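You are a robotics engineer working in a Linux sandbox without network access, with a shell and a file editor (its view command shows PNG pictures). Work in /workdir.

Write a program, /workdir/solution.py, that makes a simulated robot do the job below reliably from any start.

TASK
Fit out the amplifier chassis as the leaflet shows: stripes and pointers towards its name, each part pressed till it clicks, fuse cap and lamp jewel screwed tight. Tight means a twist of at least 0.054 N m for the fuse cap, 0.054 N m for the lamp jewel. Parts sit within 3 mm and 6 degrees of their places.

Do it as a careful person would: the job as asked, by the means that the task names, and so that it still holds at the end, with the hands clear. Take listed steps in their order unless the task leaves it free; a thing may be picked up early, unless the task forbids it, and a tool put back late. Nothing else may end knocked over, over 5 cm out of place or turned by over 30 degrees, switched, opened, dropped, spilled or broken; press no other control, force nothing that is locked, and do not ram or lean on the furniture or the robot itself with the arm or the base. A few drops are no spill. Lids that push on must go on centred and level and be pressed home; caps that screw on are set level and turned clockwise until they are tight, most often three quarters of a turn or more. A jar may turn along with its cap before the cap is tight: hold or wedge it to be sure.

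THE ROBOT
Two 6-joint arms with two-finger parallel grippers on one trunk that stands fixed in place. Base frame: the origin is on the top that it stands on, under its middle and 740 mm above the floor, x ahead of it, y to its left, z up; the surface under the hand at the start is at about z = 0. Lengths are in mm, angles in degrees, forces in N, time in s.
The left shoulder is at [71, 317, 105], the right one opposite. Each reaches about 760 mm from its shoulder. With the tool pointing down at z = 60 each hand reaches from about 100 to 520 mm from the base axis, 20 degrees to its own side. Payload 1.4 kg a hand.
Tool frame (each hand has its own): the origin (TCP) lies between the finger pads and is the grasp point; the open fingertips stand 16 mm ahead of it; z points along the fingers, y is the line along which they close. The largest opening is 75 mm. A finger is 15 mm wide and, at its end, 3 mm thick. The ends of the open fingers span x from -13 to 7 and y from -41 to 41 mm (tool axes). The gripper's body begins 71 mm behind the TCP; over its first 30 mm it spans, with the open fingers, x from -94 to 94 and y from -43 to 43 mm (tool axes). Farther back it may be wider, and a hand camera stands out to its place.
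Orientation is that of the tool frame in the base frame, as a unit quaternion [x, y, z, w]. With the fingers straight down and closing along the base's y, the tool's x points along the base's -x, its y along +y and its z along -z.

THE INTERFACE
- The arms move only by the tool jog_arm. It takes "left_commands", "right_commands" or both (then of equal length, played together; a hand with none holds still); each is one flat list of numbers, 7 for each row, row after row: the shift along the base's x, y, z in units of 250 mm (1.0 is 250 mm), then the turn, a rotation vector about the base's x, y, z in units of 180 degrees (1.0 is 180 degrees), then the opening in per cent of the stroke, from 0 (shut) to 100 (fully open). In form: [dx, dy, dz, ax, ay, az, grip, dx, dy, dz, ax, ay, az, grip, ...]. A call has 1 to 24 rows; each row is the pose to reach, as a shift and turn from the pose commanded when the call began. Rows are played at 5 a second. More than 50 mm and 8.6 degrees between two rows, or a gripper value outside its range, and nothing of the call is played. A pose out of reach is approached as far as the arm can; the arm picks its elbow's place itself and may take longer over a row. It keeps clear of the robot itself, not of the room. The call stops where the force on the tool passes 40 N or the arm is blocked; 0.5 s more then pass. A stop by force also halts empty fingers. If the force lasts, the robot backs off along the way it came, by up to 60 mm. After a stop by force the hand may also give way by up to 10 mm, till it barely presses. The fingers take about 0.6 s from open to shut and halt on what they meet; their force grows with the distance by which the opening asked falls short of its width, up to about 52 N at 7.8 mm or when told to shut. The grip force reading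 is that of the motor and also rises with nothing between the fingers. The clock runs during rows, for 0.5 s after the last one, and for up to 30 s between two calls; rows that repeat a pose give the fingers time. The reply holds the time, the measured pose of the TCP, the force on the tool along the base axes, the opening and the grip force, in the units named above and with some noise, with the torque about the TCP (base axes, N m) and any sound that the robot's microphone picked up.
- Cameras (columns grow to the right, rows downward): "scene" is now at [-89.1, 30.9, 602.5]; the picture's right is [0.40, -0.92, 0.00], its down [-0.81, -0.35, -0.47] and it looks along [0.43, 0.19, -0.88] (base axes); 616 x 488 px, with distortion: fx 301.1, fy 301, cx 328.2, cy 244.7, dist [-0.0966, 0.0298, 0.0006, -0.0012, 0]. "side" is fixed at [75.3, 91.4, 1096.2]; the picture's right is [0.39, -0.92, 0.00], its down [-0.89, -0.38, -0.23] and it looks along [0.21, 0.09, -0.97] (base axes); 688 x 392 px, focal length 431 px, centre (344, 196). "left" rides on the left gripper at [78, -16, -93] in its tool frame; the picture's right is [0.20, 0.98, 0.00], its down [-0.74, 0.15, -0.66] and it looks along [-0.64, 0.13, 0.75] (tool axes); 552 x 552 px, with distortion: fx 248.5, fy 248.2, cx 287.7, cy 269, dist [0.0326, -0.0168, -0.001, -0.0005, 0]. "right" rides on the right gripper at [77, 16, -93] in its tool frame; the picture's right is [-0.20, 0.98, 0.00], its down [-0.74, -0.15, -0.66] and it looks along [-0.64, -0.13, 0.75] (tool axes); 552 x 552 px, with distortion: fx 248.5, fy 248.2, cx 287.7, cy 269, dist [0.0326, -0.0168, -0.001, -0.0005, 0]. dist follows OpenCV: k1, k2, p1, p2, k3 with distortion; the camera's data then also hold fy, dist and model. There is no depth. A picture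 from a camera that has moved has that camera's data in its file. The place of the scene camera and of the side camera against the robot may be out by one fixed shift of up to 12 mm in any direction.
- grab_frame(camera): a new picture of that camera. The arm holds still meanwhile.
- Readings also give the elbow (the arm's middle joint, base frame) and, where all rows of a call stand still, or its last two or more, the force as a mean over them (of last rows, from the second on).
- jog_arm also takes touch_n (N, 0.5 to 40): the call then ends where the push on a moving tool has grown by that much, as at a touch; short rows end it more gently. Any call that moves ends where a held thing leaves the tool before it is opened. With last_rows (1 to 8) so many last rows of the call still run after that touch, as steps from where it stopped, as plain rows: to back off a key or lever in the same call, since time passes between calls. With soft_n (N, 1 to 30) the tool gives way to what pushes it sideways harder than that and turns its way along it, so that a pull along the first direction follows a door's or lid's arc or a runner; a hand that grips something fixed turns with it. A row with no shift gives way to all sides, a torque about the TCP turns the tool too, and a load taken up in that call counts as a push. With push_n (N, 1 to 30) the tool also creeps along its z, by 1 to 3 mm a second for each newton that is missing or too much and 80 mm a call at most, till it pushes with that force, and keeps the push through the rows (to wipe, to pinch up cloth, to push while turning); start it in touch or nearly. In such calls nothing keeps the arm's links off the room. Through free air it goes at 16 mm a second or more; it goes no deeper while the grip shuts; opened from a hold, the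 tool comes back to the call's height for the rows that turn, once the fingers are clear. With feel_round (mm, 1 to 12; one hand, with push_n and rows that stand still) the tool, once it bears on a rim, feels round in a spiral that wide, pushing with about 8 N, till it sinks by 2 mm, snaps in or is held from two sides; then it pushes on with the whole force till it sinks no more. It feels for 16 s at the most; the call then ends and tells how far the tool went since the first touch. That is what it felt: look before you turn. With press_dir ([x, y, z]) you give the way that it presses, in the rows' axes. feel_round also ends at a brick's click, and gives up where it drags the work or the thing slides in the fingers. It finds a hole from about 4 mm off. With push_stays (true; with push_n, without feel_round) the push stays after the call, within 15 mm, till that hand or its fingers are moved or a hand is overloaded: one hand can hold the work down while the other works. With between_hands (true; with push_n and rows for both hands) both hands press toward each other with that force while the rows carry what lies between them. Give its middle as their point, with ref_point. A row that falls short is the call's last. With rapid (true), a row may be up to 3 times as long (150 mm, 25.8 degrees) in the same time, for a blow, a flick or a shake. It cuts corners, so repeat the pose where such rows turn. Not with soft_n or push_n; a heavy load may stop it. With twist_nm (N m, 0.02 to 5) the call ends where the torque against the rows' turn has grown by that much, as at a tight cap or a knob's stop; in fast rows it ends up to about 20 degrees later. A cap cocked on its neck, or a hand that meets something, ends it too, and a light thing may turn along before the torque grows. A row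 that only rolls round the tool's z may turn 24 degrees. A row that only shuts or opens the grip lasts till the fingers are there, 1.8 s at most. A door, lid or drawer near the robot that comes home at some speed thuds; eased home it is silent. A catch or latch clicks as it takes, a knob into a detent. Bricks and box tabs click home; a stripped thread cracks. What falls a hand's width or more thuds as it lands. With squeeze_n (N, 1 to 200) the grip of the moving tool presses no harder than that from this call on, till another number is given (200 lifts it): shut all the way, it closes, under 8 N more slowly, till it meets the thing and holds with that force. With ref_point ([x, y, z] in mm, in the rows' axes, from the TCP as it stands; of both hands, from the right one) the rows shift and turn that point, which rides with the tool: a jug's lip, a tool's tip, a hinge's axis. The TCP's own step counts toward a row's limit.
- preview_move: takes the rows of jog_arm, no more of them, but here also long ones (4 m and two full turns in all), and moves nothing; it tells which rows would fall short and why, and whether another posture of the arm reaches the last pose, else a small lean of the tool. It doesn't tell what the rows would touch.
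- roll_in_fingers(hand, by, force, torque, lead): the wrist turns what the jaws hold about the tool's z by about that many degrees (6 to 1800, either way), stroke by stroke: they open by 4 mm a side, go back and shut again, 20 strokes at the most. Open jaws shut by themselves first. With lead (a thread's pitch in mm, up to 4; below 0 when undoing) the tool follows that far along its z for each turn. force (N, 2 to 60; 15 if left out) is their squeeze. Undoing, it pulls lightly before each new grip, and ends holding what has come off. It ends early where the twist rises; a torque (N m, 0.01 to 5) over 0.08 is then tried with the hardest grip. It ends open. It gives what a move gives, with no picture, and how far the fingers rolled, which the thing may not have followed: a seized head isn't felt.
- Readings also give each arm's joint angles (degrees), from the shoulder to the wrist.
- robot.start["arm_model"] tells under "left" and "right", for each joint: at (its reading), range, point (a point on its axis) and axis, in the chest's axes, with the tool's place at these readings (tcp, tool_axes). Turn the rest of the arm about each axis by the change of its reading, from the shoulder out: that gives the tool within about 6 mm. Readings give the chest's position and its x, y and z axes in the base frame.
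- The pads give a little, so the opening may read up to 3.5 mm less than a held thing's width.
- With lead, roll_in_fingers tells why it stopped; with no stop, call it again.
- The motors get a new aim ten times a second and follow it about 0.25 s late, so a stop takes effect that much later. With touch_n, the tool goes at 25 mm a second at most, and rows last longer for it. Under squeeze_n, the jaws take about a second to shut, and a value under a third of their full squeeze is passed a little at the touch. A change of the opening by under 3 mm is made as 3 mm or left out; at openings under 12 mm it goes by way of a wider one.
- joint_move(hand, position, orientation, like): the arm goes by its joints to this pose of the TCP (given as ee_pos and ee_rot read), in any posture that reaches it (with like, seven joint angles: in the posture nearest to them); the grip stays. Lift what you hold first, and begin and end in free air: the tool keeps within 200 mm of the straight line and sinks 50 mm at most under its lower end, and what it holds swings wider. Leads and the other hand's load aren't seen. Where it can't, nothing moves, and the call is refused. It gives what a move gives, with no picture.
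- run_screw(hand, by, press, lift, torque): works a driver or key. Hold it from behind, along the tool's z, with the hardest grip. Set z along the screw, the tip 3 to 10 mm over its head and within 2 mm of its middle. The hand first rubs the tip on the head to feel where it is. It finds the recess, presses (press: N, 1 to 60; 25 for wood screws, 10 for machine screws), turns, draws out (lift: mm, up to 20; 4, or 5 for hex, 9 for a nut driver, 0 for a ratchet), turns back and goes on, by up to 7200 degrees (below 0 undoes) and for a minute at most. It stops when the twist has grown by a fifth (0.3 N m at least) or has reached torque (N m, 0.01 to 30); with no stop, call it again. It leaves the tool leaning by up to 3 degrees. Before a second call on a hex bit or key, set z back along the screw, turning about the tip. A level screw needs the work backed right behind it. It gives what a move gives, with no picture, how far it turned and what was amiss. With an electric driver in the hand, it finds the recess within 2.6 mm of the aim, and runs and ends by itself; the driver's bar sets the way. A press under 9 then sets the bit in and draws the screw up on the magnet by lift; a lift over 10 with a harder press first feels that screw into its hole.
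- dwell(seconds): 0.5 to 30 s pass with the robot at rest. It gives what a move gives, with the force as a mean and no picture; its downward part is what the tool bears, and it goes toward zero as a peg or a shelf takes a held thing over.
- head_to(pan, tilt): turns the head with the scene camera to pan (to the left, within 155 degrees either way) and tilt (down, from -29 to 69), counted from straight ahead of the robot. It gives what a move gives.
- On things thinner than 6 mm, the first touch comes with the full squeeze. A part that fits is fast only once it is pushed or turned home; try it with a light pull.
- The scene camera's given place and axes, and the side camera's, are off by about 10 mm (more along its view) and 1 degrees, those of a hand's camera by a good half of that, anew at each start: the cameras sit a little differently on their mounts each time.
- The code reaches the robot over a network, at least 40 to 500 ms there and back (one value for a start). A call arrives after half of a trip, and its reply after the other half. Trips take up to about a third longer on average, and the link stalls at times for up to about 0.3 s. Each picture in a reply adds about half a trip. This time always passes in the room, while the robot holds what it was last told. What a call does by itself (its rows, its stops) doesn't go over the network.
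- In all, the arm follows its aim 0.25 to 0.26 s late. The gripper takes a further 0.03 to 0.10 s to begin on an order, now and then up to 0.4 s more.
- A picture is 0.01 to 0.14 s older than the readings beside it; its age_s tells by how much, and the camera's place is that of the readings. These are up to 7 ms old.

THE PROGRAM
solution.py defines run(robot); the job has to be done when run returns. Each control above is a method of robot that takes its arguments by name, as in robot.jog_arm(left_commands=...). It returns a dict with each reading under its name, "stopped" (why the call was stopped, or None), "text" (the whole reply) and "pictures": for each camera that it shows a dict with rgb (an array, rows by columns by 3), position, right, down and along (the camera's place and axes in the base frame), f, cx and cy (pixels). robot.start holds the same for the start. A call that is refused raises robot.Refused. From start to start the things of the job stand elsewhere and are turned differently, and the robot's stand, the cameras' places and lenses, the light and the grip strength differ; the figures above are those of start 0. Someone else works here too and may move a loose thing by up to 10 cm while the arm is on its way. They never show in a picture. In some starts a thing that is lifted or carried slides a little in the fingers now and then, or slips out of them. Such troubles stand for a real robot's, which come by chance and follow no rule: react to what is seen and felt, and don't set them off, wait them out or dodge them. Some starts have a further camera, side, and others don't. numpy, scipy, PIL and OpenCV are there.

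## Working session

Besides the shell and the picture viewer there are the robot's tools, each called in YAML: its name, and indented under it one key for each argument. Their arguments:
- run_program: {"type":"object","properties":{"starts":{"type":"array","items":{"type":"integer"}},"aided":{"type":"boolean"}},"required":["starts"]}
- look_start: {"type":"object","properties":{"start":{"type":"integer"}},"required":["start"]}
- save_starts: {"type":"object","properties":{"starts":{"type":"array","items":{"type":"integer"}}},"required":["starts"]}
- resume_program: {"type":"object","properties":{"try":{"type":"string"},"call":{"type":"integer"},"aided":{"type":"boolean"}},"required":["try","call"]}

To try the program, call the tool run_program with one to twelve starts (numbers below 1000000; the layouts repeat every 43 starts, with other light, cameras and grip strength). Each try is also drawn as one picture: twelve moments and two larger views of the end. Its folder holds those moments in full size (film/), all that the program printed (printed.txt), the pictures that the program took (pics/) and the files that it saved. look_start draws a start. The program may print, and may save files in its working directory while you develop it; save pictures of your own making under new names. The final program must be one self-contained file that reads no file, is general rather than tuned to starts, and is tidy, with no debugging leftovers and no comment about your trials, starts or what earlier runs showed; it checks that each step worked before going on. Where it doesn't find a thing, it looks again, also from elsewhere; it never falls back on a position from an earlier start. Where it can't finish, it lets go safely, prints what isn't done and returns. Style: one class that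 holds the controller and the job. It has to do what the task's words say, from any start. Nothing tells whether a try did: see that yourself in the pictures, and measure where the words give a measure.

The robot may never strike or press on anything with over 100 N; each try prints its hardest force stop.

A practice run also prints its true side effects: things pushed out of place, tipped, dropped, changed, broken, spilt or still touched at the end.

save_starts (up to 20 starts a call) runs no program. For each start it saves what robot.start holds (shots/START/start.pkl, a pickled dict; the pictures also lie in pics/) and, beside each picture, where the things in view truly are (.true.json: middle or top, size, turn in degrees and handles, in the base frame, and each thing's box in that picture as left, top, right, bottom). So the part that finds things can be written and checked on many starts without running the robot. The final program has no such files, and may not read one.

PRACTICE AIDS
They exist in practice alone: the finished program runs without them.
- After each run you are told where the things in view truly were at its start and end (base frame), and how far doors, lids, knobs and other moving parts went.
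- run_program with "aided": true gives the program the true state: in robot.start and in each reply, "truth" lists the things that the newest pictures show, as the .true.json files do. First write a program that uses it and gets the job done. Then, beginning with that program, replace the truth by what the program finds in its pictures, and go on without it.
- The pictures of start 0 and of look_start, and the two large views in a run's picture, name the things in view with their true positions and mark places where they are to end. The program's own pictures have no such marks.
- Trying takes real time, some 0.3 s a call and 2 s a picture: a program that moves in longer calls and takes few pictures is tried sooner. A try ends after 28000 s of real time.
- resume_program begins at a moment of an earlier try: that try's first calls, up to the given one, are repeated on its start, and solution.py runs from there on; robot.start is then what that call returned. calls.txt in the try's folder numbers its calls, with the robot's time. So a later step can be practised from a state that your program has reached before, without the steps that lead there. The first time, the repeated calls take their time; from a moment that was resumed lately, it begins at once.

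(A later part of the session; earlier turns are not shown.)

```bash
cd /workdir && cat src/c_math.py src/d_class.py
```

```text
# ---------------------------------------------------------------- poses


def shift(x, y, z):
    """Pose (4 x 4) that only shifts; the arguments may be arrays."""
    offset = np.stack(np.broadcast_arrays(x, y, z), -1)
    pose = np.tile(np.eye(4), offset.shape[:-1] + (1, 1))
    pose[..., :3, 3] = offset
    return pose


def turn(axis, degrees):
    """Pose that only turns about the axis "x", "y" or "z"."""
    angle = np.radians(degrees)
    i, j = {"x": (1, 2), "y": (2, 0), "z": (0, 1)}[axis]
    pose = np.tile(np.eye(4), np.shape(angle) + (1, 1))
    pose[..., i, i] = pose[..., j, j] = np.cos(angle)
    pose[..., j, i] = np.sin(angle)
    pose[..., i, j] = -np.sin(angle)
    return pose


def to_pose(step):
    """Pose from a shift (mm) and a rotation vector (degrees)."""
    step = np.array(step, float)
    pose = shift(*step[..., :3].T)
    pose[..., :3, :3] = Rotation.from_rotvec(step[..., 3:], degrees=True).as_matrix()
    return pose


def to_step(pose):
    return np.concatenate([pose[..., :3, 3], Rotation.from_matrix(pose[..., :3, :3]).as_rotvec(degrees=True)], -1)


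def small_step(pose):
    """Like to_step, for turns of a few degrees and arrays of any shape."""
    skew = pose[..., :3, :3] - np.swapaxes(pose[..., :3, :3], -1, -2)
    return np.concatenate([pose[..., :3, 3], np.degrees(skew[..., [2, 0, 1], [1, 2, 0]]) / 2], -1)


def inverse(pose):
    return np.linalg.inv(pose)


def carry(pose, points):
    """Points (n x 3) carried by one pose or by an array of poses."""
    return np.asarray(points, float) @ np.swapaxes(pose[..., :3, :3], -1, -2) + pose[..., None, :3, 3]


def unit(vector):
    return vector / np.maximum(np.linalg.norm(vector, axis=-1, keepdims=True), 1e-9)


def wrapped(degrees):
    return (degrees + 180) % 360 - 180


def heading(vector):
    return np.degrees(np.arctan2(vector[..., 1], vector[..., 0]))


# ---------------------------------------------------------------- pictures


def project(view, points):
    """Pixels at which a view shows points of the base frame."""
    local = (np.asarray(points, float) - view.pose[:3, 3]) @ view.pose[:3, :3]
    x, y = np.moveaxis(np.clip(local[..., :2] / np.maximum(local[..., 2:], 1e-3), -1.7, 1.7), -1, 0)
    k1, k2, p1, p2, k3 = view.dist
    r2 = x * x + y * y
    gain = 1 + r2 * (k1 + r2 * (k2 + r2 * k3))
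    bent = [x * gain + 2 * p1 * x * y + p2 * (r2 + 2 * x * x), y * gain + p1 * (r2 + 2 * y * y) + 2 * p2 * x * y]
    return np.stack(bent, -1) * view.focal + view.centre


def sample(image, pixels):
    """Values of an image at an array of pixels; zero outside of it."""
    flat = np.asarray(pixels, np.float32).reshape(-1, 2)
    padded = np.zeros((len(flat) // 1024 + 1, 1024, 2), np.float32)
    padded.reshape(-1, 2)[:len(flat)] = flat
    values = cv2.remap(image, padded, None, cv2.INTER_LINEAR)
    return values.reshape(-1, *image.shape[2:])[:len(flat)].reshape(pixels.shape[:-1] + image.shape[2:])


def gradients(image):
    smooth = cv2.GaussianBlur(image, (0, 0), 0.7)
    return [np.atleast_3d(cv2.Sobel(smooth, -1, 1 - k, k, scale=1 / 8)) for k in (0, 1)]


def tints(rgb):
    """How well each pixel shows each of the TINTS; its colour is given in units of the trays' grey."""
    red, green, blue = cv2.split(np.log(cv2.GaussianBlur(rgb, (0, 0), 1.0) + 0.03))
    ramp = lambda value, none, full: np.clip((value - none) / (full - none), 0, 1)
    reddish, bluish = ramp(red - green, 0.35, 0.6), ramp(blue - red, 0.25, 0.5)
    plain = (1 - reddish) * (1 - bluish)
    cream = ramp(green - blue, 0.04, 0.1) * ramp(red - green, 0.16, 0.11) * ramp(green, -0.6, -0.35)
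    yellow = ramp(green - blue, 0.4, 0.7) * ramp(red - green, 0.4, 0.25)
    dark, smoky = ramp(green, -0.4, -0.85) * plain, ramp(green, -0.08, -0.35) * plain
    return np.array([dark, smoky, bluish, reddish, cream, yellow])


def in_sight(view, points):
    return sample(view.free, project(view, points)) > 0.99


def pixel_slopes(view, frame, points):
    """How the pixels of points move (n x 2 x 6) as their frame takes a small step."""
    nudged = frame @ to_pose(np.eye(6) * 0.01)
    return np.moveaxis(project(view, carry(nudged, points)) - project(view, carry(frame, points)), 0, -1) / 0.01


def level_grid(centre, half_x, half_y, pitch):
    """Level grid of points, laid out as seen from the front: rows run towards -x, columns towards -y."""
    x, y = (np.arange(round(h / pitch), -round(h / pitch) - 1, -1) * pitch for h in (half_x, half_y))
    return np.stack(np.broadcast_arrays(x[:, None], y[None, :], 0.0), -1) + centre


def peak_offset(before, at, after):
    """Where a parabola through three values peaks, in steps from the middle one."""
    return np.clip((after - before) / np.maximum(2 * (2 * at - before - after), 1e-9), -0.5, 0.5)


def search(score, spread, rounds=5, samples=1500):
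    """Cross-entropy search round zero for the step with the highest score."""
    rng = np.random.default_rng(0)
    steps = rng.normal(size=(samples, len(spread))) * spread
    steps[0] = 0
    for _ in range(rounds):
        elite = steps[np.argsort(-score(steps))[:samples // 40]]
        steps = elite[rng.integers(len(elite), size=samples) * rng.integers(2, size=samples)]
        steps = steps + rng.normal(size=(samples, len(elite))) @ (elite - elite.mean(0)) * 0.7 / np.sqrt(len(elite))
        steps[:len(elite)] = elite
    return steps[np.argmax(score(steps))]


def mark_picture(name, width, height):
    """What a name or a socket of the chassis looks like from above, and the mask of what counts."""
    fine = MARK_PITCH / 8
    grid = level_grid(0, height / 2 + 1.5, width / 2 + 1, MARK_PITCH)
    rows, columns = grid.shape[:2]
    canvas = np.zeros((rows * 8, columns * 8), np.float32)
    mask = np.ones((rows, columns), np.float32)
    if name in PIN_RINGS:
        radius, hole, angles = PIN_RINGS[name]
        for angle in np.radians(angles):
            spot = np.array(canvas.shape[::-1]) / 2 - 0.5 - radius / fine * np.array([np.sin(angle), np.cos(angle)])
            cv2.circle(canvas, np.round(spot * 16).astype(int), round(hole / fine * 16), -1, -1, shift=4)
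        mask *= np.abs(np.linalg.norm(grid, axis=-1) - radius - 0.5) < 2.8
    else:
        sheet = Image.new("L", (700, 140))
        ImageDraw.Draw(sheet).text((20, 10), name, 255, ImageFont.load_default(90), stroke_width=4)
        size = (2 * round(width / fine / 2), 2 * round(height / fine / 2))
        top, left = (canvas.shape[0] - size[1]) // 2, (canvas.shape[1] - size[0]) // 2
        canvas[top:top + size[1], left:left + size[0]] = np.array(sheet.crop(sheet.getbbox()).resize(size)) / 255
    return cv2.GaussianBlur(cv2.resize(canvas, (columns, rows), interpolation=cv2.INTER_AREA), (0, 0), 1.0), mask


def edge_candidates(view, pixels, normals, signs, reach):
    """The four clearest edges along each normal: their offsets (px) and weights.

    A sign of 1 asks for an edge that is brighter along the normal, -1 for a darker one, 0 for either."""
    steps = np.arange(-reach - 0.5, reach + 0.6, 0.5)
    spots = pixels[:, None] + normals[:, None] * steps[:, None]
    along = normals[:, None, ::-1] * [1, -1]
    gx, gy = (sum(sample(g, spots + k * along) for k in (-1, 0, 1)) / 3 for g in view.gradients)
    across = gx * normals[:, None, :1] + gy * normals[:, None, 1:]
    strength = np.linalg.norm(across, axis=-1)
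    aligned = strength ** 2 / ((gx ** 2 + gy ** 2).sum(-1) + 1e-6)
    weight = aligned ** 3 * strength ** 2 / (strength ** 2 + 4.0 ** 2) * (across.sum(-1) * signs[:, None] >= 0)
    before, at, after = strength[:, :-2], strength[:, 1:-1], strength[:, 2:]
    weight = weight[:, 1:-1] * (at > before) * (at >= after)
    offset = steps[1:-1] + 0.5 * peak_offset(before, at, after)
    best = np.argsort(-weight, axis=1)[:, :4]
    return np.take_along_axis(offset, best, 1), np.take_along_axis(weight, best, 1)


def fit_outline(outlines, spread, reaches=(12, 5, 2.5), mean=None):
    """Fits the step of a rigid thing's frame that lays its outline on the edges of one or more views.

    outlines(step) gives (view, frame, points, tangents, signs) for each view. Returns the step,
    the information that the edges give on it and the share of the outline that lies on an edge."""
    spread = np.maximum(spread, 1e-3)
    mean = np.zeros(6) if mean is None else mean
    step, information, support = np.zeros(6), np.zeros((6, 6)), 0.0
    for reach in reaches:
        found = []
        for view, frame, points, tangents, signs in outlines(step):
            if len(points):
                pixels = project(view, carry(frame, points))
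                normals = unit(project(view, carry(frame, points + 0.1 * tangents)) - pixels)[:, ::-1] * [1, -1]
                slopes = np.einsum("ni,nij->nj", normals, pixel_slopes(view, frame, points))
                found.append((slopes, *edge_candidates(view, pixels, normals, signs, reach)))
        if not found:
            return step, np.zeros((6, 6)), 0.0
        slopes, offsets, weights = (np.concatenate(column) for column in zip(*found))
        move = np.zeros(6)
        if reach > 3:
            lags = np.arange(-reach - 3, reach + 3.1, 0.25)
            table = (weights[..., None] * np.exp(-0.5 * ((lags - offsets[..., None]) / (0.4 + reach / 12)) ** 2)).max(1)

            def score(moves):
                index = np.clip(np.round((moves @ slopes.T - lags[0]) * 4).astype(int), 0, len(lags) - 1)
                prior = (((step + moves - mean) / spread) ** 2).sum(1)
                return table[np.arange(len(table)), index].sum(1) - 0.004 * len(table) * prior

            pixel_gain = np.sqrt((slopes ** 2).mean(0)) + 1e-9
            move = search(score, np.minimum(spread, 0.6 * reach / pixel_gain))
        for sigma in (1.0, 0.8, 0.6, 0.5, 0.5):
            gaps = offsets - (slopes @ move)[:, None]
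            pull = weights * np.exp(-0.5 * (gaps / sigma) ** 2)
            support = pull.max(1).mean()
            pull = pull / (pull.sum(1, keepdims=True) + 0.15)
            information = slopes.T * pull.sum(1) @ slopes
            move = move + np.linalg.solve(information + np.diag(spread ** -2.0),
                                          slopes.T @ (pull * gaps).sum(1) - (step + move - mean) / spread ** 2)
        step = to_step(to_pose(step) @ to_pose(move))
    return step, information, support


# ---------------------------------------------------------------- shapes


def spread_along(line, pitch):
    """Points at most a pitch apart along a polyline."""
    line = np.asarray(line, float)
    pieces = [np.linspace(a, b, int(np.linalg.norm(b - a) / pitch) + 1, endpoint=False) for a, b in zip(line, line[1:])]
    return np.vstack(pieces + [line[-1:]])


def turned_points(profile, pitch):
    """Points on the body that a profile (radius, height) sweeps round the z axis."""
    rings = []
    for radius, height in spread_along(profile, pitch):
        angles = np.linspace(0, 2 * np.pi, int(2 * np.pi * radius / pitch) + 1, endpoint=False)
        rings.append(np.stack([radius * np.cos(angles), radius * np.sin(angles), np.full_like(angles, height)], 1))
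    return np.vstack(rings)


def box_points(x0, x1, y0, y1, z0, z1, pitch):
    """Points on the faces of a box."""
    axes = [np.linspace(a, b, int(np.ceil((b - a) / pitch)) + 1) for a, b in ((x0, x1), (y0, y1), (z0, z1))]
    points = np.stack(np.meshgrid(*axes), -1).reshape(-1, 3)
    return points[(np.isclose(points, (x0, y0, z0)) | np.isclose(points, (x1, y1, z1))).any(1)]


def gripper_points(opening):
    """Points on those faces of the hand that can meet something, in the tool frame."""
    points = []
    for z, far, near_depth, far_depth in spread_along(FINGER_CUTS, 14):
        for share in np.linspace(0, 1, int((7 - far) / 17) + 2):
            x, depth = 7 + share * (far - 7), near_depth + share * (far_depth - near_depth)
            inner = share in (0, 1)
            points += [(x, side * (opening / 2 + d), z) for side in (-1, 1) for d in (depth, 0)[:1 + inner]]
    for x0, x1, y0, y1, z0, z1 in HAND_BOXES:
        if z1 > -100:
            points += list(box_points(x0, x1, y0, y1, z1, z1, 18))
        for z in (z0, z1)[:1 + (z1 <= -100)]:
            points += list(spread_along([(x0, y0, z), (x1, y0, z), (x1, y1, z), (x0, y1, z), (x0, y0, z)], 28))
    return np.array(points)


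def tray_outline(eye):
    """Points and tangents of a tray's outer edge as it shows from a point in its frame."""
    points, tangents = [], []
    for outward in np.array([(1, 0, 0), (0, 1, 0), (-1, 0, 0), (0, -1, 0)]):
        tangent = np.cross([0, 0, 1], outward)
        half, length = np.abs(outward[:2]) @ TRAY_HALF, np.abs(tangent[:2]) @ TRAY_HALF - 14
        sight = unit(np.array([eye @ outward - half, eye[2]]))
        height = TRAY_RIM / 2 if sight[0] > 0 else TRAY_RIM - TRAY_EDGE
        middle = outward * (half - TRAY_EDGE * (1 - sight[1])) + [0, 0, height - TRAY_EDGE * sight[0]]
        points += [middle + t * tangent for t in np.linspace(-length, length, 40)]
        tangents += [tangent] * 40
    return np.array(points), np.array(tangents)


def inside_body(profile, points, slack=0.0):
    radii, heights = np.transpose(profile)
    return np.hypot(points[..., 0], points[..., 1]) < np.interp(points[..., 2], heights, radii, -99, -99) + slack


def inside_gripper(opening, points, slack=1.5):
    x, y, z = np.moveaxis(points, -1, 0)
    far, thickness = (np.interp(z, FINGER_CUTS[::-1, 0], FINGER_CUTS[::-1, k]) for k in (1, 2))
    behind_pad = np.abs(y) - opening / 2
    finger = (z < 16 + slack) & (x > far - slack) & (behind_pad > 0) & (behind_pad < thickness + slack)
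    return (x < 6 + slack) & (finger | (z < -56 + slack) & (np.abs(y) < 50))


def body_outline(kind, eye, pitch=1.5):
    """Points and tangents of a part's silhouette and rims as they show from a point in its frame."""
    profile, points, tangents = np.array(kind.profile, float), [], []
    normals = np.diff(profile, axis=0)[:, ::-1] * [1, -1]
    distance, towards = np.hypot(*eye[:2]), np.arctan2(eye[1], eye[0])
    for k, (radius, height) in enumerate(profile[1:-1]):
        angles = np.linspace(-np.pi, np.pi, int(2 * np.pi * radius / pitch) + 4, endpoint=False)
        sight = np.stack([distance * np.cos(angles) - radius, np.full_like(angles, eye[2] - height)])
        below, above = normals[k:k + 2] @ sight > 0
        angles = towards + angles[(below | above) if height in kind.rims else (below != above)]
        points.append(np.stack([radius * np.cos(angles), radius * np.sin(angles), np.full_like(angles, height)], 1))
        tangents.append(np.stack([-np.sin(angles), np.cos(angles), 0 * angles], 1))
    for low, high, normal in zip(profile, profile[1:], normals):
        cosine = normal @ (low - [0, eye[2]]) / (normal[0] * distance + 1e-9)
        if abs(cosine) < 1:
            count = int(np.linalg.norm(high - low) / pitch) + 1
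            line = low + (high - low) * (np.arange(count)[:, None] + 0.5) / count
            for angle in towards + np.arccos(cosine) * np.array([-1, 1]):
< truncated lines 308-337 >
...clouds:
        np.maximum.at(heights.reshape(-1), map_cells(cloud), cloud[:, 2].astype(np.float32))
    layers = [heights]
    for growth in np.diff(MARGINS):
        size = 2 * round(growth / MAP_CELL) + 1
        layers.append(cv2.dilate(layers[-1], cv2.getStructuringElement(cv2.MORPH_ELLIPSE, (size, size))) + float(growth))
    return np.array(layers).reshape(len(MARGINS), -1)


def clearance(layers, poses, points):
    """For each pose, the largest margin that all the points keep when it carries them; below 0 if they sink in."""
    shape, poses = poses.shape[:-2], poses.reshape(-1, 4, 4).astype(np.float32)
    result = np.empty(len(poses))
    for first in range(0, len(poses), 1000):
        chunk = poses[first:first + 1000]
        placed = np.asarray(points, np.float32) @ np.swapaxes(chunk[:, :3, :3], 1, 2) + chunk[:, None, :3, 3]
        cells, heights = map_cells(placed), placed[..., 2]
        found = np.minimum((heights - layers[0][cells]).min(1), 0)
        clear = np.flatnonzero(found >= 0)
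        for margin, layer in zip(MARGINS[1:], layers[1:]):
            clear = clear[(heights[clear] >= layer[cells[clear]]).all(1)]
            found[clear] = margin
        result[first:first + 1000] = found
    return np.nan_to_num(result, nan=-99.0).reshape(shape)


def make_shape(profile, rims):
    radii, heights = np.transpose(profile)
    return SimpleNamespace(profile=profile, rims=rims, radius=radii.max(), height=heights.max(),
                           cloud=turned_points(profile, 1.3), hull=turned_points(profile, 11))


def paint_dabs(kind):
    """Where a kind's colours show and where not: towards the eye, aside, height, tint, share of the score."""
    radii, heights = np.transpose(kind.profile)
    dabs = []
    for radius, low, high, tint in kind.paints:
        levels = np.linspace(low, high, 2 + int((high - low) / 14))
        share = 0.5 / len(levels) / len(kind.paints)
        for z, side in product(levels, (-1, 1)):
            beside = np.interp(z, heights, radii) + 7
            dabs.append((0.85 * radius, side * 0.5 * radius, z, TINTS.index(tint), share))
            dabs.append((0, side * beside, min(z, kind.height - 4), TINTS.index(tint), -share / 2))
    return np.array(dabs, np.float32)


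def ways_to_hold(kind):
    """The tool's poses in a part's frame, by style (tilt and height of the grip) and azimuth."""
    tilt, grip = (a.ravel() for a in np.meshgrid(np.arange(-90, 91, 10), kind.grips))
    tools = shift(0, 0, grip) @ turn("y", 180 - tilt) @ shift(1.5, 0, -kind.depth)
    tips = carry(tools, [(-5, 0, 16), (5.5, 0, 16), (-17, 0, 1)])[..., 2].min(1)
    palm = carry(tools, spread_along(PALM, 5))
    beside = np.linalg.norm(palm[..., :2], axis=-1) > kind.radius + 6
    usable = (tips >= kind.bare) & (beside | (palm[..., 2] > kind.height + 6)).all(1)
    cosine, sine = np.cos(np.radians(tilt)) + 1e-3, np.abs(np.sin(np.radians(tilt))) + 1e-3
    retreat = np.minimum((kind.height - tips + 14) / cosine, (kind.radius + 30 - kind.depth * sine) / sine)
    return SimpleNamespace(tool=turn("z", AZIMUTHS) @ tools[usable, None], tilt=tilt[usable], retreat=retreat[usable])


def make_kind(name, facts):
    kind = make_shape(facts["profile"], facts["rims"])
    vars(kind).update(facts, name=name)
    kind.dabs, kind.grasps = paint_dabs(kind), ways_to_hold(kind)
    radii, heights = np.transpose(kind.profile)
    kind.width = 2 * np.interp(kind.grips, heights, radii).min()
    kind.opening = 2 * kind.radius + FINGER_GAP
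    return kind


def make_spot(landmark, local, sunk=0.0, fixture=None, kind=None):
    """A place for a part: its pose there and how deep it sits; a spot for one kind is that kind's seat."""
    def suits(part):
        return part.kind is kind if kind else part.kind.holder == fixture.name

    return SimpleNamespace(landmark=landmark, local=local, sunk=sunk, fixture=fixture, kind=kind,
                           final=kind is not None, done=False, suits=suits)


def is_upright(pose):
    return pose[2, 2] > 0.96


def turn_costs(here, there):
    """From the costs of all grasps at two places: those of each move, by hand, style, azimuth and turn on the way."""
    count = len(AZIMUTHS)
    return here[..., None] + there[..., (np.arange(count)[:, None] + np.arange(count)) % count]


class AmplifierFitter:
    """The controller of both arms and the job that they do."""

    def __init__(self, robot):
        self.robot = robot
        self.reply = robot.start
        self.base, self.limits, self.mount = {}, {}, {}
        for hand in HANDS:
            model = robot.start["arm_model"][hand]
            self.base[hand] = np.add(robot.start["chest position"], [*model["point"][0][:2], model["point"][1][2]])
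            self.limits[hand] = np.delete(model["range"], 2, 0).T
        self.read = {hand: self.read_pose(hand) for hand in HANDS}
        self.aim = dict(self.read)
        self.opening = dict.fromkeys(HANDS, OPEN)
        self.calibration = {hand: CALIBRATION_MEAN.copy() for hand in HANDS}
        self.finger_fix = {}
        self.fixes = []
        self.places = []
        self.landmark = {}
        self.mark_pictures = [mark_picture(name, width, height) for name, _, width, height in MARKS]
        self.kinds = {name: make_kind(name, facts) for name, facts in KINDS.items()}
        self.parts, self.seats, self.holders, self.unseen = [], [], [], []
        self.rng = np.random.default_rng(0)
        self.held = dict.fromkeys(HANDS)
        self.greys = {hand: [] for hand in HANDS}
        self.clicks = 0

    def place(self, name):
        """Pose of the chassis or of the tray on a hand's side."""
        return self.places[self.landmark[name]]

    @property
    def chassis(self):
        return self.place("chassis")

    # ------------------------------------------------------------ kinematics

    def links(self, hand, joints):
        """Frames of shoulder, elbow, wrist pitch, wrist yaw and tool for joint angles (... x 6)."""
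        side = HANDS[hand]
        q = np.moveaxis(joints, -1, 0)
        shoulder = shift(*self.base[hand]) @ turn("z", side * q[0]) @ shift(20, 0, 0) @ turn("y", q[1])
        elbow = shoulder @ shift(0, 0, 264) @ turn("y", q[2])
        pitch = elbow @ shift(-60, 0, 245) @ turn("y", q[3])
        yaw = pitch @ shift(0, 0, 74) @ turn("x", side * (q[4] - 90))
        return shoulder, elbow, pitch, yaw, yaw @ turn("z", side * q[5]) @ shift(*TCP_OFFSET)

    def solve(self, hand, tool):
        """Joint angles at which an ideal arm has this tool pose; NaN where it is too far away."""
        side = HANDS[hand]
        wrist = tool[..., :3, 3] - tool[..., :3, :3] @ TCP_OFFSET - self.base[hand]
        swing = heading(wrist)
        local = turn("z", -swing) @ tool
        pitch = np.arctan2(local[..., 0, 2], local[..., 2, 2]) % (2 * np.pi)
        out = np.hypot(wrist[..., 0], wrist[..., 1]) - 20 - 74 * np.sin(pitch)
        up = wrist[..., 2] - 74 * np.cos(pitch)
        forearm = np.hypot(60, 245)
        cosine = (out ** 2 + up ** 2 - 264 ** 2 - forearm ** 2) / (2 * 264 * forearm)
        bend = np.arccos(np.where(np.abs(cosine) < 1, cosine, np.nan))
        shoulder = np.arctan2(out, up) - np.arctan2(forearm * np.sin(bend), 264 + forearm * cosine)
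        elbow = bend + np.arctan2(60, 245)
        yaw = np.pi / 2 - side * np.arcsin(np.clip(local[..., 1, 2], -1, 1))
        roll = side * np.arctan2(local[..., 1, 0], local[..., 1, 1])
        return np.degrees(np.stack([side * np.radians(swing), shoulder, elbow, pitch - shoulder - elbow, yaw, roll], -1))

    def levers(self, hand, joints, point):
        """The torque (N m) in each joint for each newton that acts downward on a point of the tool."""
        shoulder, elbow, pitch, yaw, tool = self.links(hand, joints)
        point = (tool[..., :3, :3] * np.asarray(point)[..., None, :]).sum(-1) + tool[..., :3, 3]
        torques = [(np.cross(point - frame[..., :3, 3], [0, 0, -1e-3]) * frame[..., :3, axis]).sum(-1)
                   for frame, axis in ((shoulder, 1), (elbow, 1), (pitch, 1), (yaw, 0), (yaw, 2))]
        return np.stack([0 * torques[0], *torques], -1) * [1, 1, 1, 1, HANDS[hand], HANDS[hand]]

    def joint_errors(self, hand, joints, calibration):
        """By how much the joints truly stand beyond what they read."""
        return calibration[:6] + self.levers(hand, joints, (-44, 0, -86)) * [0, *calibration[12:16], 0]

    def true_tool(self, hand, joints, calibration=None):
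        calibration = self.calibration[hand] if calibration is None else calibration
        tool = self.links(hand, joints + self.joint_errors(hand, joints, calibration))[-1]
        return self.base_step(hand, calibration) @ tool

    def base_step(self, hand, calibration):
        lean = turn("x", calibration[19]) @ turn("y", calibration[20])
        middle = self.base[hand] + [300, 0, 0]
        return shift(*middle + calibration[16:19]) @ lean @ shift(*-middle)

    def joints_for(self, hand, tool):
        """Joint readings at which the tool truly has this pose."""
        ideal = self.solve(hand, inverse(self.base_step(hand, self.calibration[hand])) @ tool)
        joints = ideal - self.calibration[hand][:6]
        for _ in range(2):
            joints = ideal - self.joint_errors(hand, joints, self.calibration[hand])
        return joints

    def joint_room(self, hand, joints):
        """Degrees to the nearest end of a joint; a nearly straight elbow counts as one."""
        low, high = self.limits[hand]
        room = np.minimum(np.minimum(joints - low, high - joints).min(-1), (joints[..., 2] - 30) / 2)
        return np.nan_to_num(room, nan=-99.0)

    def joints(self, hand):
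        return self.solve(hand, self.read[hand])

    def tool(self, hand):
        return self.true_tool(hand, self.joints(hand))

    def camera_mount(self, hand, calibration=None):
        calibration = self.calibration[hand] if calibration is None else calibration
        return inverse(to_pose(calibration[6:12])) @ self.mount[hand]

    # ------------------------------------------------------------ moving

    def read_pose(self, hand):
        pose = self.links(hand, np.delete(self.reply[hand + "_joint angles"], 2))[-1]
        pose[:3, 3] = self.reply[hand + "_ee_pos"]
        return pose

    def take_reply(self, reply):
        self.reply = reply
        self.read = {hand: self.read_pose(hand) for hand in HANDS}
        self.clicks += bool(re.search("heard:.*(snap|click)", reply["text"]))
        return reply

    def play(self, hand, joints, **options):
        """Plays rows of joint readings."""
        poses = self.links(hand, np.array(joints))[-1]
        if not np.isfinite(poses).all():
            raise Setback(f"the {hand} arm does not reach that far")
        for first in range(0, len(poses), 24):
            rows, aim = poses[first:first + 24], self.aim[hand]
            turns = Rotation.from_matrix(rows[:, :3, :3] @ aim[:3, :3].T).as_rotvec() / np.pi
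            grip = np.full((len(rows), 1), 100 * self.opening[hand] / OPEN)
            commands = np.hstack([(rows[:, :3, 3] - aim[:3, 3]) / 250, turns, grip]).ravel().tolist()
            try:
                reply = self.take_reply(self.robot.jog_arm(**{hand + "_commands": commands}, **options))
            except self.robot.Refused as refusal:
                raise Setback(f"a move of the {hand} arm was refused: {refusal}") from None
            self.aim[hand] = rows[-1]
            short = re.search(r"out of reach.*?row (\d+)(.*short by ([\d.]+) mm)?", reply["text"])
            if reply["stopped"]:
                self.aim[hand] = self.read[hand]
                raise Setback(f"the {hand} arm was stopped: {reply['stopped']}")
            if short:
                before, wanted = [aim, *rows][int(short[1]) - 1:int(short[1]) + 1]
                step = to_step(inverse(before) @ wanted)
                reached = 1 - float(short[3] or 0) / (np.linalg.norm(step[:3]) + 1e-6)
                self.aim[hand] = before @ to_pose(step * max(reached, 0))
                raise Setback(f"the {hand} arm fell short: {short[0]}")

    def aimed_joints(self, hand):
        """The joint angles that the arm is told to hold."""
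        return self.solve(hand, self.aim[hand])

    def spaced(self, hand, path, stride):
        """Rows along a path of joint angles that are at most a stride (mm) and 7 degrees apart and ease in and out."""
        fine = np.concatenate([np.linspace(a, b, 40, endpoint=False) for a, b in zip(path, path[1:])] + [path[-1:]])
        poses = self.links(hand, fine)[-1]
        steps = to_step(inverse(poses[:-1]) @ poses[1:])
        cost = np.maximum(np.linalg.norm(steps[:, :3], axis=1) / stride, np.linalg.norm(steps[:, 3:], axis=1) / 7)
        cost = np.concatenate([[0], np.cumsum(cost + 1e-9)])
        ease = np.minimum(1, np.minimum(np.arange(1, 200), 3) / 3)
        count = int(np.ceil(cost[-1])) + 2
        pace = np.minimum(ease[:count], ease[:count][::-1]) if count < 200 else np.ones(count)
        marks = np.cumsum(pace) / pace.sum() * cost[-1]
        return np.stack([np.interp(marks, cost, column) for column in fine.T], 1)

    def straight(self, hand, start, goal):
        """Joint readings along the straight line between two true tool poses."""
        step = to_step(inverse(start) @ goal)
        return self.joints_for(hand, start @ to_pose(np.linspace(0, 1, 7)[:, None] * step))

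    def follow(self, hand, path, stride=30):
        rows = self.spaced(hand, np.vstack([self.aimed_joints(hand), path]), stride)
        self.play(hand, [*rows, rows[-1]])

    def glide(self, hand, goal, stride=15):
        """Moves the tool straight to a true pose."""
        start = self.true_tool(hand, self.aimed_joints(hand))
        path = self.straight(hand, start, goal)[1:]
        if not np.isfinite(path).all():
            raise Setback(f"the {hand} arm does not reach that far")
        self.follow(hand, path, stride)

    def settle(self, hand, tolerance=0.9):
        """Shakes off the joints' friction and makes up for a load, so that the free tool stands where it should."""
        joints, trim = self.aimed_joints(hand), np.eye(4)
        for _ in range(3):
            self.play(hand, joints + SHAKE)
            gap = to_step(inverse(self.aim[hand]) @ self.read[hand])
            miss = np.linalg.norm(gap[:3])
            if miss < tolerance:
                return
            nudge = to_pose(gap * (1 if miss > 2 else 0.6))
            self.aim[hand], trim = self.aim[hand] @ nudge, trim @ nudge
        if miss > 2.5:
            self.aim[hand] = self.aim[hand] @ inverse(trim)
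            self.follow(hand, [joints])
            raise Setback(f"the {hand} hand is caught on something")

    def set_opening(self, hand, opening, **options):
        self.opening[hand] = float(np.clip(opening, 0, OPEN))
        self.play(hand, [self.aimed_joints(hand)] * 3, **options)
        return self.reply[hand + "_opening"]
```

```bash
cd /workdir && sed -n 303,342p src/c_math.py; cat src/e_plan.py
```

```text
        cosine = normal @ (low - [0, eye[2]]) / (normal[0] * distance + 1e-9)
        if abs(cosine) < 1:
            count = int(np.linalg.norm(high - low) / pitch) + 1
            line = low + (high - low) * (np.arange(count)[:, None] + 0.5) / count
            for angle in towards + np.arccos(cosine) * np.array([-1, 1]):
                plane = np.array([(np.cos(angle), np.sin(angle), 0), (0, 0, 1)])
                points.append(line @ plane)
                tangents.append(np.tile(unit(high - low) @ plane, (count, 1)))
    return np.vstack(points), np.vstack(tangents)


def stripe_outline(kind, pitch=1.5):
    """Points and tangents of the edges of a part's stripe or pointer."""
    line = spread_along([(-radius, 0, height) for radius, height in kind.stripe], pitch)
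    middles, along, across = (line[1:] + line[:-1]) / 2, unit(np.diff(line, axis=0)), np.array([0, 1.0, 0])
    ends = [end + share * kind.stripe_width * across for end in line[[0, -1]] for share in (-0.25, 0, 0.25)]
    points = np.vstack([middles - across * kind.stripe_width / 2, middles + across * kind.stripe_width / 2, ends])
    return points, np.vstack([along, along, np.tile(across, (6, 1))])


def behind_body(kind, points, eye):
    """Which points on a part, in its frame, the part itself hides."""
    rays = points[:, None] + unit(eye - points)[:, None] * np.geomspace(1.5, 70, 16)[:, None]
    return inside_body(kind.profile, rays, -0.3).any(1)


def map_cells(points):
    cells = np.rint((np.nan_to_num(points[..., :2]) - MAP_CORNER) / MAP_CELL).astype(np.int32)
    return cells[..., 0].clip(0, MAP_SHAPE[0] - 1) * MAP_SHAPE[1] + cells[..., 1].clip(0, MAP_SHAPE[1] - 1)


def height_layers(clouds):
    """For each margin, the height above which a point is that far clear of the table and of all the clouds."""
    heights = np.zeros(MAP_SHAPE, np.float32)
    for cloud in clouds:
        np.maximum.at(heights.reshape(-1), map_cells(cloud), cloud[:, 2].astype(np.float32))
    layers = [heights]
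    for growth in np.diff(MARGINS):
        size = 2 * round(growth / MAP_CELL) + 1
        layers.append(cv2.dilate(layers[-1], cv2.getStructuringElement(cv2.MORPH_ELLIPSE, (size, size))) + float(growth))

    # ------------------------------------------------------------ keeping clear

    def furniture(self):
        """Clouds of points on all that stands on the table apart from the parts."""
        clouds = [carry(self.chassis, box_points(*box, top, top, 1.3)) for *box, top in FURNITURE]
        leaflet = box_points(185, 345, -330, 220, 0, 0, 1.3)
        leaflet[:, 2] = np.minimum((leaflet[:, 0] - 175) * 2.2, 280) - CHASSIS_TOP
        clouds.append(carry(self.chassis, leaflet))
        for spot in self.seats + self.holders:
            if spot.fixture:
                clouds.append(carry(self.fixture_pose(spot), spot.fixture.kind.cloud))
        for tray in map(self.place, HANDS):
            x, y = TRAY_HALF
            floor = box_points(-x, x, -y, y, TRAY_FLOOR, TRAY_FLOOR, 1.3)
            floor[(np.abs(floor[:, :2]) > (x - 7, y - 7)).any(1), 2] = TRAY_RIM
            clouds.append(carry(tray, floor))
        clouds.append(turned_points([(55, 700), (0, 700)], 1.3))
        return clouds

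    def obstacles(self, hand, without=()):
        """Height layers of everything that this hand must keep clear of."""
        clouds = self.furniture()
        for other, base in self.base.items():
            radius, height = (62, 150) if other == hand else (100, 450)
            clouds.append(turned_points([(radius, height), (0, height)], 1.3) + [*base[:2], 0])
            clouds.append(box_points(-45, 45, -110, 110, 8, 8, 1.3) + [*base[:2], 0])
        for part in self.parts:
            if part.pose is not None and all(part is not other for other in (*without, *self.held.values())):
                clouds.append(carry(part.pose, part.kind.cloud))
        clouds += self.unseen
        return height_layers(clouds)

    def hand_points(self, hand):
        """Points on the hand and on what it holds, in the tool frame."""
        part = self.held[hand]
        if part is None:
            return gripper_points(self.opening[hand])
        return np.vstack([gripper_points(2 * part.kind.radius), carry(part.in_hand, part.kind.hull)])

    def route(self, hand, goal, layers):
        """Joint angles along a way to a goal that keeps well clear, or None."""
        start, points = self.aimed_joints(hand), self.hand_points(hand)
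        ends = clearance(layers, self.true_tool(hand, np.array([start, goal])), points)
        low, high = self.limits[hand]
        best = (np.inf, None, -99)
        for count, wildness in ((1, 0.0), (60, 0.5), (120, 1.0), (240, 1.6)):
            lift = np.array([0, -14, -4, -4, 0, 0]) * self.rng.uniform(0, 2, (count, 2, 1))
            noise = self.rng.normal(size=(count, 2, 6)) * [4, 4, 9, 9, 4, 8]
            shares = np.sort(self.rng.uniform(-0.3, 1.3, (count, 2, 1)).clip(0, 1), 1)
            vias = np.clip(start + shares * (goal - start) + wildness * (lift + noise), low + 3, high - 3)
            vias[..., 2] = np.maximum(vias[..., 2], 36)
            paths = np.concatenate([np.tile(start, (count, 1, 1)), vias, np.tile(goal, (count, 1, 1))], 1)
            steps = np.diff(paths, axis=1)
            share = (np.arange(12)[:, None] + 0.5) / 12
            room = clearance(layers, self.true_tool(hand, paths[:, :3, None] + steps[:, :, None] * share), points)
            lengths = np.linalg.norm(steps * [6, 6, 5, 4, 3, 1.5], axis=-1)
            risk = np.where(room < 0, 200 - 10 * room, (1 - room / MARGINS[-1]) ** 2 * 30)
            costs = ((lengths + 5) * (1 + risk.mean(-1))).sum(1)
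            k = costs.argmin()
            if costs[k] < best[0]:
                best = (costs[k], paths[k, 1:], room[k].min())
            if best[2] >= (MARGINS[-1] if count == 1 else min(20, *ends)):
                break
        return best[1] if best[2] >= min(4, *ends) else None

    def travel(self, hand, goal, layers=None):
        """Takes the arm through free air to these joint angles, the other arm out of its way."""
        other = self.other(hand)
        if not np.isfinite(goal).all():
            raise Setback(f"the {hand} arm does not reach that far")
        if not np.array_equal(goal, PARKED) and np.abs(self.joints(other) - PARKED).max() > 5:
            self.travel(other, PARKED)
        path = self.route(hand, goal, self.obstacles(hand) if layers is None else layers)
        if path is None:
            raise Setback(f"no free way for the {hand} arm")
        self.follow(hand, path, 35)

    def other(self, hand):
        return next(other for other in HANDS if other != hand)

    def rise(self, hand, height):
        """Lifts the hand straight up, as far as the arm reaches."""
        start = self.true_tool(hand, self.aimed_joints(hand))
        goals = shift(0, 0, np.linspace(0, height, 13)) @ start
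        within = np.cumprod(self.joint_room(hand, self.joints_for(hand, goals[1:])) > 0.5).sum()
        if within:
            self.glide(hand, goals[within])

    def look_at(self, hand, point, distance, elevation=60, earlier=(), without=()):
        """Takes a view of a point from about this distance and elevation, from elsewhere than the earlier views."""
        count = 5000
        uniform = lambda low, high: self.rng.uniform(low, high, count)
        swing = heading(np.asarray(point) - self.base[hand])
        tools = (turn("z", swing + uniform(-25, 25)) @ turn("y", 180 - uniform(-10, 50)) @ turn("x", uniform(-25, 25))
                 @ turn("z", uniform(-110, 110)))
        ranges = distance * uniform(0.85, 1.0) ** self.rng.choice([1, -1, -4], count)
        aside = uniform(-1, 1)
        sights = (turn("y", -uniform(8, 30)) @ turn("x", 15 * aside))[:, :3, 2] * ranges[:, None]
        mount = self.camera_mount(hand)[:3, 3]
        tools[:, :3, 3] = point - np.einsum("nij,nj->ni", tools[:, :3, :3], mount + sights)
        joints = self.joints_for(hand, tools)
        usable = self.joint_room(hand, joints) > 3
        tools, joints, ranges, aside = tools[usable], joints[usable], ranges[usable], aside[usable]
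        layers = self.obstacles(hand)
        room = clearance(layers, tools, self.hand_points(hand))
        rays = unit(carry(tools, [mount])[:, 0] - point)
        line = point + rays[:, None] * np.linspace(25, distance * 0.8, 20)[:, None]
        blocking = self.obstacles(hand, without)[2] if without else layers[2]
        cost = (((np.degrees(np.arcsin(rays[:, 2])) - elevation) / 12) ** 2 + (np.log(ranges / distance) / 0.2) ** 2
                + 0.5 * aside ** 2 + (MARGINS[-1] - room) / 5 + (line[..., 2] < blocking[map_cells(line)]).sum(1)
                + np.linalg.norm((joints - self.joints(hand)) * [1, 1, 1, 1, 1, 0.5], axis=1) / 60)
        for view in earlier:
            apart = np.degrees(np.arccos((rays @ unit(view.pose[:3, 3] - point)).clip(-1, 1)))
            cost += 12 * np.exp(-(apart / 28) ** 2)
        cost[room < 14] = np.inf
        if not np.isfinite(cost).any():
            raise Setback(f"the {hand} camera finds no place to look from")
        self.travel(hand, joints[cost.argmin()], layers)
        self.take_reply(self.robot.dwell(seconds=0.5))
        return self.steady_view(hand)
```

```bash
cd /workdir && cat src/f_see.py
```

```text
    # ------------------------------------------------------------ placing the cameras

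    def make_view(self, picture):
        axes = Rotation.from_matrix(np.array([picture["right"], picture["down"], picture["along"]]).T)
        pose = shift(*picture["position"])
        pose[:3, :3] = axes.as_matrix()
        rgb = np.asarray(picture["rgb"], np.float32)
        return SimpleNamespace(
            pose=pose, rgb=rgb, grey=rgb.mean(2), gradients=gradients(rgb), free=np.ones(rgb.shape[:2], np.float32),
            focal=np.array([picture["f"], picture.get("fy", picture["f"])]), fixes={}, marks=0,
            centre=np.array([picture["cx"], picture["cy"]]), dist=picture.get("dist", np.zeros(5)))

    def grab(self, camera):
        return self.make_view(self.robot.grab_frame(camera=camera)["pictures"][camera])

    def hand_view(self, hand):
        """A picture from a hand's camera, placed by the arm's readings and calibration."""
        view = self.grab(hand)
        self.mount.setdefault(hand, inverse(self.read[hand]) @ view.pose)
        self.read[hand] = view.pose @ inverse(self.mount[hand])
        view.hand, view.joints, view.opening = hand, self.joints(hand), self.reply[hand + "_opening"]
        self.place_view(view)
        if hand not in self.finger_fix and self.held[hand] is None:
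            self.fit_fingers(view)
        self.mask_gripper(view)
        view.grey_level = self.grey_level(view)
        return view

    def steady_view(self, hand):
        """A view from the resting hand, placed exactly by the chassis and the trays where it shows them."""
        view = self.hand_view(hand)
        self.anchor(view)
        return view

    def grey_level(self, view):
        """The colour that the trays' grey has in a view, as its exposure changes from picture to picture."""
        def shown(name, half_x, half_y, height):
            points = carry(self.place(name), level_grid((0, 0, height), half_x, half_y, 10).reshape(-1, 3))
            return sample(view.rgb, project(view, points[in_sight(view, points) & ~self.behind_chassis(view, points)])) + 1

        floors = np.vstack([shown(side, 110, 110, TRAY_FLOOR) for side in HANDS])
        greys = self.greys[view.hand]
        if len(floors) > 50:
            greys.append(np.median(floors, 0))
        usual = np.median(greys, 0) if greys else np.full(3, 110.0)
        levels = np.concatenate([floors[:, 1], shown("chassis", 100, 140, 0.5)[:, 1] / CHASSIS_SHADE])
        return (usual * (np.median(levels) / usual[1] if len(levels) > 30 else 1)).astype(np.float32)

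    def anchor(self, view):
        """Finds the landmarks in a view and improves the calibration by them."""
        known = sum(fix.hand == view.hand for fix in self.fixes)
        spread = np.repeat([(14, 3), (6, 1.2), (4, 0.8), (3, 0.6), (2, 0.4)][min(known, 4)], 3)
        if known < 4:
            self.sight_chassis(view, spread)
        self.fix_by_marks(view, spread, 4.0)
        self.fix_by_marks(view, spread, 2.0)
        if known or view.fixes:
            for side in HANDS:
                self.fix_by_tray(view, side, spread)
        if view.fixes:
            self.note_fixes(view)
            self.calibrate()
        self.place_view(view)

    def anchor_again(self, views):
        """Goes over earlier views once more, now that the calibration tells closely where their landmarks are."""
        spread = np.repeat((2, 0.4), 3)
        self.fixes = [fix for fix in self.fixes if not any(fix.joints is view.joints for view in views)]
        for view in views:
            view.fixes = {}
            self.place_view(view)
            self.fix_by_marks(view, spread, 4.0)
            self.fix_by_marks(view, spread, 2.0)
            for side in HANDS:
                self.fix_by_tray(view, side, spread)
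            if view.fixes:
                self.note_fixes(view)
        self.calibrate()
        for view in views:
            self.place_view(view)

    def place_view(self, view):
        """Sets the pose of a view from the arm's readings and from the landmarks found in it."""
        tool, mount = self.true_tool(view.hand, view.joints), self.camera_mount(view.hand)
        information, pull = np.diag(WOBBLE ** -2.0), np.zeros(6)
        for index, (seen, known) in view.fixes.items():
            information = information + known
            pull += known @ to_step(inverse(tool) @ self.places[index] @ seen @ inverse(mount))
        view.wobble = to_pose(np.linalg.solve(information, pull))
        view.tool = tool @ view.wobble
        view.pose = view.tool @ mount

    def finger_lines(self, hand, opening):
        for outline, side in zip(FINGER_OUTLINES, (HANDS[hand], -HANDS[hand])):
            yield side, (outline + [0, opening / 2, 0]) * [1, side, 1]

    def mask_gripper(self, view):
        """Marks the pixels that the gripper leaves free."""
        shapes = [[(x, y, z) for x in (8, -62) for y in (-65, 65) for z in (-63, -130)]]
        for side, line in self.finger_lines(view.hand, view.opening):
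            root = (FINGER_ROOT + [0, view.opening / 2, 0]) * [1, side, 1]
            shapes += [line[1:6], np.vstack([line[:2], line[5:], root])]
        for corners in shapes:
            pixels = np.round(project(view, carry(view.tool, corners))).astype(np.int32)
            cv2.fillConvexPoly(view.free, cv2.convexHull(pixels), 0)
        view.free = cv2.erode(view.free, np.ones((5, 5)), borderValue=0)

    def fit_fingers(self, view):
        """Finds from the open fingers' outline how the camera truly sits on the hand."""
        points, tangents = [], []
        for side, line in self.finger_lines(view.hand, view.opening):
            for a, b in zip(line, line[1:]):
                count = max(3, int(np.linalg.norm(b - a) / 2))
                points += list(a + (b - a) * (np.arange(count)[:, None] + 0.5) / count)
                tangents += [unit(b - a) * side] * count
        nominal = view.pose @ inverse(self.mount[view.hand])
        step, information, support = fit_outline(
            lambda step: [(view, nominal @ to_pose(step), np.array(points), np.array(tangents), np.ones(len(points)))],
            CALIBRATION_SPREAD[6:12], (30, 12, 4, 2.5))
        if support > 0.5:
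            self.finger_fix[view.hand] = step, np.linalg.cholesky(information + 1e-6 * np.eye(6)).T
            self.calibration[view.hand][6:12] = step
            self.place_view(view)

    def mark_scores(self, view, reach):
        """For each mark in sight: its place and how well the picture matches it at shifts of up to a reach."""
        for (_, place, width, height), (picture, mask) in zip(MARKS, self.mark_pictures):
            area = carry(self.chassis, level_grid(place, height / 2 + 1.5, width / 2 + 1, 3).reshape(-1, 3))
            if not in_sight(view, area).all():
                continue
            half_x, half_y = (np.array(picture.shape) // 2 + round(reach / MARK_PITCH)) * MARK_PITCH
            patch = sample(view.grey, project(view, carry(self.chassis, level_grid(place, half_x, half_y, MARK_PITCH))))
            scores = cv2.matchTemplate(patch, picture, cv2.TM_CCOEFF_NORMED, mask=mask)
            yield np.array(place, float), np.nan_to_num(scores, posinf=0, neginf=0).clip(-1, 1)

    def sight_chassis(self, view, spread):
        """Turns and shifts a view roughly to where it must be to show the marks as it does."""
        reach = round(3 * spread[0] + 12 * spread[3])
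        found = list(self.mark_scores(view, reach))
        if len(found) < 5:
            return
        places = np.array([place for place, _ in found])
        tables = [cv2.GaussianBlur(cv2.dilate(scores.clip(0.3) ** 2, np.ones((5, 5))), (0, 0), 2) for _, scores in found]
        eye = inverse(self.chassis) @ view.pose

        def score(steps):
            rays = carry(eye @ inverse(to_pose(steps)) @ inverse(eye), places) - eye[:3, 3]
            gaps = eye[:3, 3] + rays * ((places[:, 2] - eye[2, 3]) / rays[..., 2])[..., None] - places
            cells = (reach - gaps[..., 1::-1]) / MARK_PITCH
            return sum(sample(table, cells[:, k]) for k, table in enumerate(tables))

        view.pose = view.pose @ to_pose(search(score, spread, 8, 12000))
        view.tool = view.pose @ inverse(self.camera_mount(view.hand))

    def fix_by_marks(self, view, spread, reach):
        """Places a view exactly by the names and sockets of the chassis."""
        places, pixels = [], []
        for place, scores in self.mark_scores(view, reach):
            row, column = np.unravel_index(scores.argmax(), scores.shape)
            if scores[row, column] > 0.7 and 0 < row < len(scores) - 1 and 0 < column < len(scores) - 1:
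                cell = np.array([row + peak_offset(*scores[row - 1:row + 2, column]),
                                 column + peak_offset(*scores[row, column - 1:column + 2])])
                places.append(place)
                pixels.append(project(view, carry(self.chassis, [place + [*(reach - cell * MARK_PITCH), 0]]))[0])
        view.marks = 0
        view.fixes.pop(self.landmark["chassis"], None)
        if len(places) < 2:
            return self.place_view(view)
        points, start, mount = carry(self.chassis, places), view.tool, self.camera_mount(view.hand)

        def misses(step):
            view.tool = start @ to_pose(step)
            view.pose = view.tool @ mount
            return (project(view, points) - pixels).ravel() / 0.15

        step = np.zeros(6)
        for scale in (30, 10, 4, 2, 2):
            gaps = misses(step)
            slopes = np.array([misses(step + 0.01 * e) - gaps for e in np.eye(6)]).T / 0.01
            weights = np.repeat(1 / (1 + (gaps.reshape(-1, 2) ** 2).sum(1) / scale ** 2), 2)
            information = slopes.T * weights @ slopes
            step -= np.linalg.solve(information + np.diag(spread ** -2.0), slopes.T @ (weights * gaps) + step / spread ** 2)
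        view.marks = int((np.linalg.norm(misses(step).reshape(-1, 2), axis=1) < 4).sum())
        if view.marks >= (2 if spread[0] <= 2 else 5):
            view.fixes[self.landmark["chassis"]] = inverse(self.chassis) @ view.pose, information
        else:
            self.place_view(view)

    def fix_by_tray(self, view, side, spread):
        """Finds where a view stands to a tray by the tray's grey edge against the wood."""
        index = self.landmark[side]
        sightings = sum(index in fix.indices for fix in self.fixes)
        spread = spread + np.repeat((0, 0) if sightings > 1 else (4, 0.5), 3)
        in_tool = inverse(view.tool) @ self.places[index]
        points, tangents = tray_outline(carry(inverse(self.places[index]), view.pose[None, :3, 3])[0])
        placed = carry(self.places[index], points)
        shown = in_sight(view, placed) & ~self.behind_chassis(view, placed)
        shown &= np.linalg.norm(placed - view.pose[:3, 3], axis=1) < 450
        if shown.sum() < 45:
            return
        red, _, blue = cv2.split(cv2.GaussianBlur(view.rgb / view.grey_level, (0, 0), 0.6))
        greyest = cv2.erode(np.log((red + 0.1) / (blue + 0.1)), np.ones((9, 9)))[..., None]
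        warmth = SimpleNamespace(**vars(view))
        warmth.gradients = [slope * (greyest < 0.17) for slope in gradients(160 * (red - blue))]
        points, tangents = carry(in_tool, points[shown]), tangents[shown] @ in_tool[:3, :3].T
        step, information, support = fit_outline(
            lambda step: [(warmth, view.tool @ to_pose(step), points, tangents, -np.ones(len(points)))],
            spread, (6 * spread[0], 6, 3, 2.5))
        if support > 0.56:
            view.fixes[index] = inverse(view.tool @ to_pose(step) @ in_tool) @ view.pose, information * 0.5

    def behind_chassis(self, view, points):
        line = carry(inverse(self.chassis), np.linspace(points, view.pose[:3, 3], 60)[1:])
        return np.any([(line > (x0, y0, -99)).all(-1) & (line < (x1, y1, top)).all(-1)
                       for x0, x1, y0, y1, top in FURNITURE], (0, 1))

    def note_fixes(self, view):
        """Keeps for the calibration how a view stood to its landmarks; all of them share the arm's wobble."""
        indices = (list(view.fixes) * 3)[:3]
        blocks = [view.fixes[index][1] * (k < len(view.fixes)) for k, index in enumerate(indices)]
        stacked = np.vstack(blocks)
        information = block_diag(*blocks) - stacked @ np.linalg.solve(sum(blocks) + np.diag(WOBBLE ** -2.0), stacked.T)
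        values, vectors = np.linalg.eigh(information)
        self.fixes.append(SimpleNamespace(
            hand=view.hand, joints=view.joints, indices=indices, seen=[view.fixes[index][0] for index in indices],
            root=(vectors * np.sqrt(values.clip(0))).T))

    def calibrate(self):
        """Fits both arms' errors and the landmarks' places to all the views that show landmarks."""
        start = np.array(self.places)
        fixes = {hand: [np.array([getattr(fix, key) for fix in self.fixes if fix.hand == hand])
                        for key in ("joints", "indices", "seen", "root")] for hand in HANDS}
        size = 2 * len(CALIBRATION_MEAN)

        def misses(x):
            moves = x[size:].reshape(-1, 3)
            places = start @ shift(moves[:, 0], moves[:, 1], 0) @ turn("z", moves[:, 2])
            self.places = list(places)
            rows = [(moves / [30, 30, 4]).ravel()]
            for hand, calibration in zip(HANDS, x[:size].reshape(2, -1)):
                self.calibration[hand] = calibration.copy()
                rows.append((calibration - CALIBRATION_MEAN) / CALIBRATION_SPREAD)
                if hand in self.finger_fix:
                    step, root = self.finger_fix[hand]
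                    rows.append(root @ (calibration[6:12] - step))
                joints, indices, seen, roots = fixes[hand]
                if len(joints):
                    tools = places[indices] @ seen @ inverse(self.camera_mount(hand))
                    gaps = small_step(inverse(self.true_tool(hand, joints))[:, None] @ tools)
                    rows.append(np.einsum("nij,nj->ni", roots, gaps.reshape(-1, 18)).ravel())
            return np.concatenate(rows)

        guess = np.concatenate([*self.calibration.values(), np.zeros(3 * len(start))])
        return misses(least_squares(misses, guess, loss="soft_l1", f_scale=2.0, max_nfev=8, ftol=1e-3, x_scale="jac").x)

    def set_landmark(self, name, pose):
        self.landmark[name] = len(self.places)
        self.places.append(pose)

    def find_chassis(self, view):
        """How well a picture of the scene camera shows the chassis, and the chassis' rough pose in it."""
        pitch = 3.0
        grid = level_grid((330, 0, CHASSIS_TOP + 14), 330, 720, pitch)
        ground = np.log(sample(view.rgb, project(view, grid)).min(2) + 20)
        ground -= cv2.GaussianBlur(ground, (0, 0), 8)
        plan = level_grid(0, 114, 150, pitch)
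        window = np.ones(plan.shape[:2], np.float32)
        contrast = np.sqrt(cv2.matchTemplate(ground ** 2, window, cv2.TM_CCORR) + 0.01 * window.size)
        best = (-1, None)
        for yaw in range(-44, 45, 2):
            local = carry(turn("z", -yaw), plan)
            drawn = np.zeros(plan.shape[:2], np.float32)
            for name, place, width, height in MARKS:
                gap = local[..., :2] - place[:2]
                if name in PIN_RINGS:
                    drawn += np.linalg.norm(gap, axis=-1) < width * 0.8
                else:
                    drawn += 0.4 * (np.abs(gap) < (height / 2, width / 2)).all(-1)
            drawn = cv2.GaussianBlur(drawn, (0, 0), 1) - cv2.GaussianBlur(drawn, (0, 0), 8)
            _, score, _, (column, row) = cv2.minMaxLoc(
                cv2.matchTemplate(ground, drawn, cv2.TM_CCOEFF) / np.linalg.norm(drawn) / contrast)
            if score > best[0]:
                x, y, _ = grid[row + len(plan) // 2, column + plan.shape[1] // 2]
                best = (score, shift(x, y, CHASSIS_TOP) @ turn("z", yaw))
        return best
```

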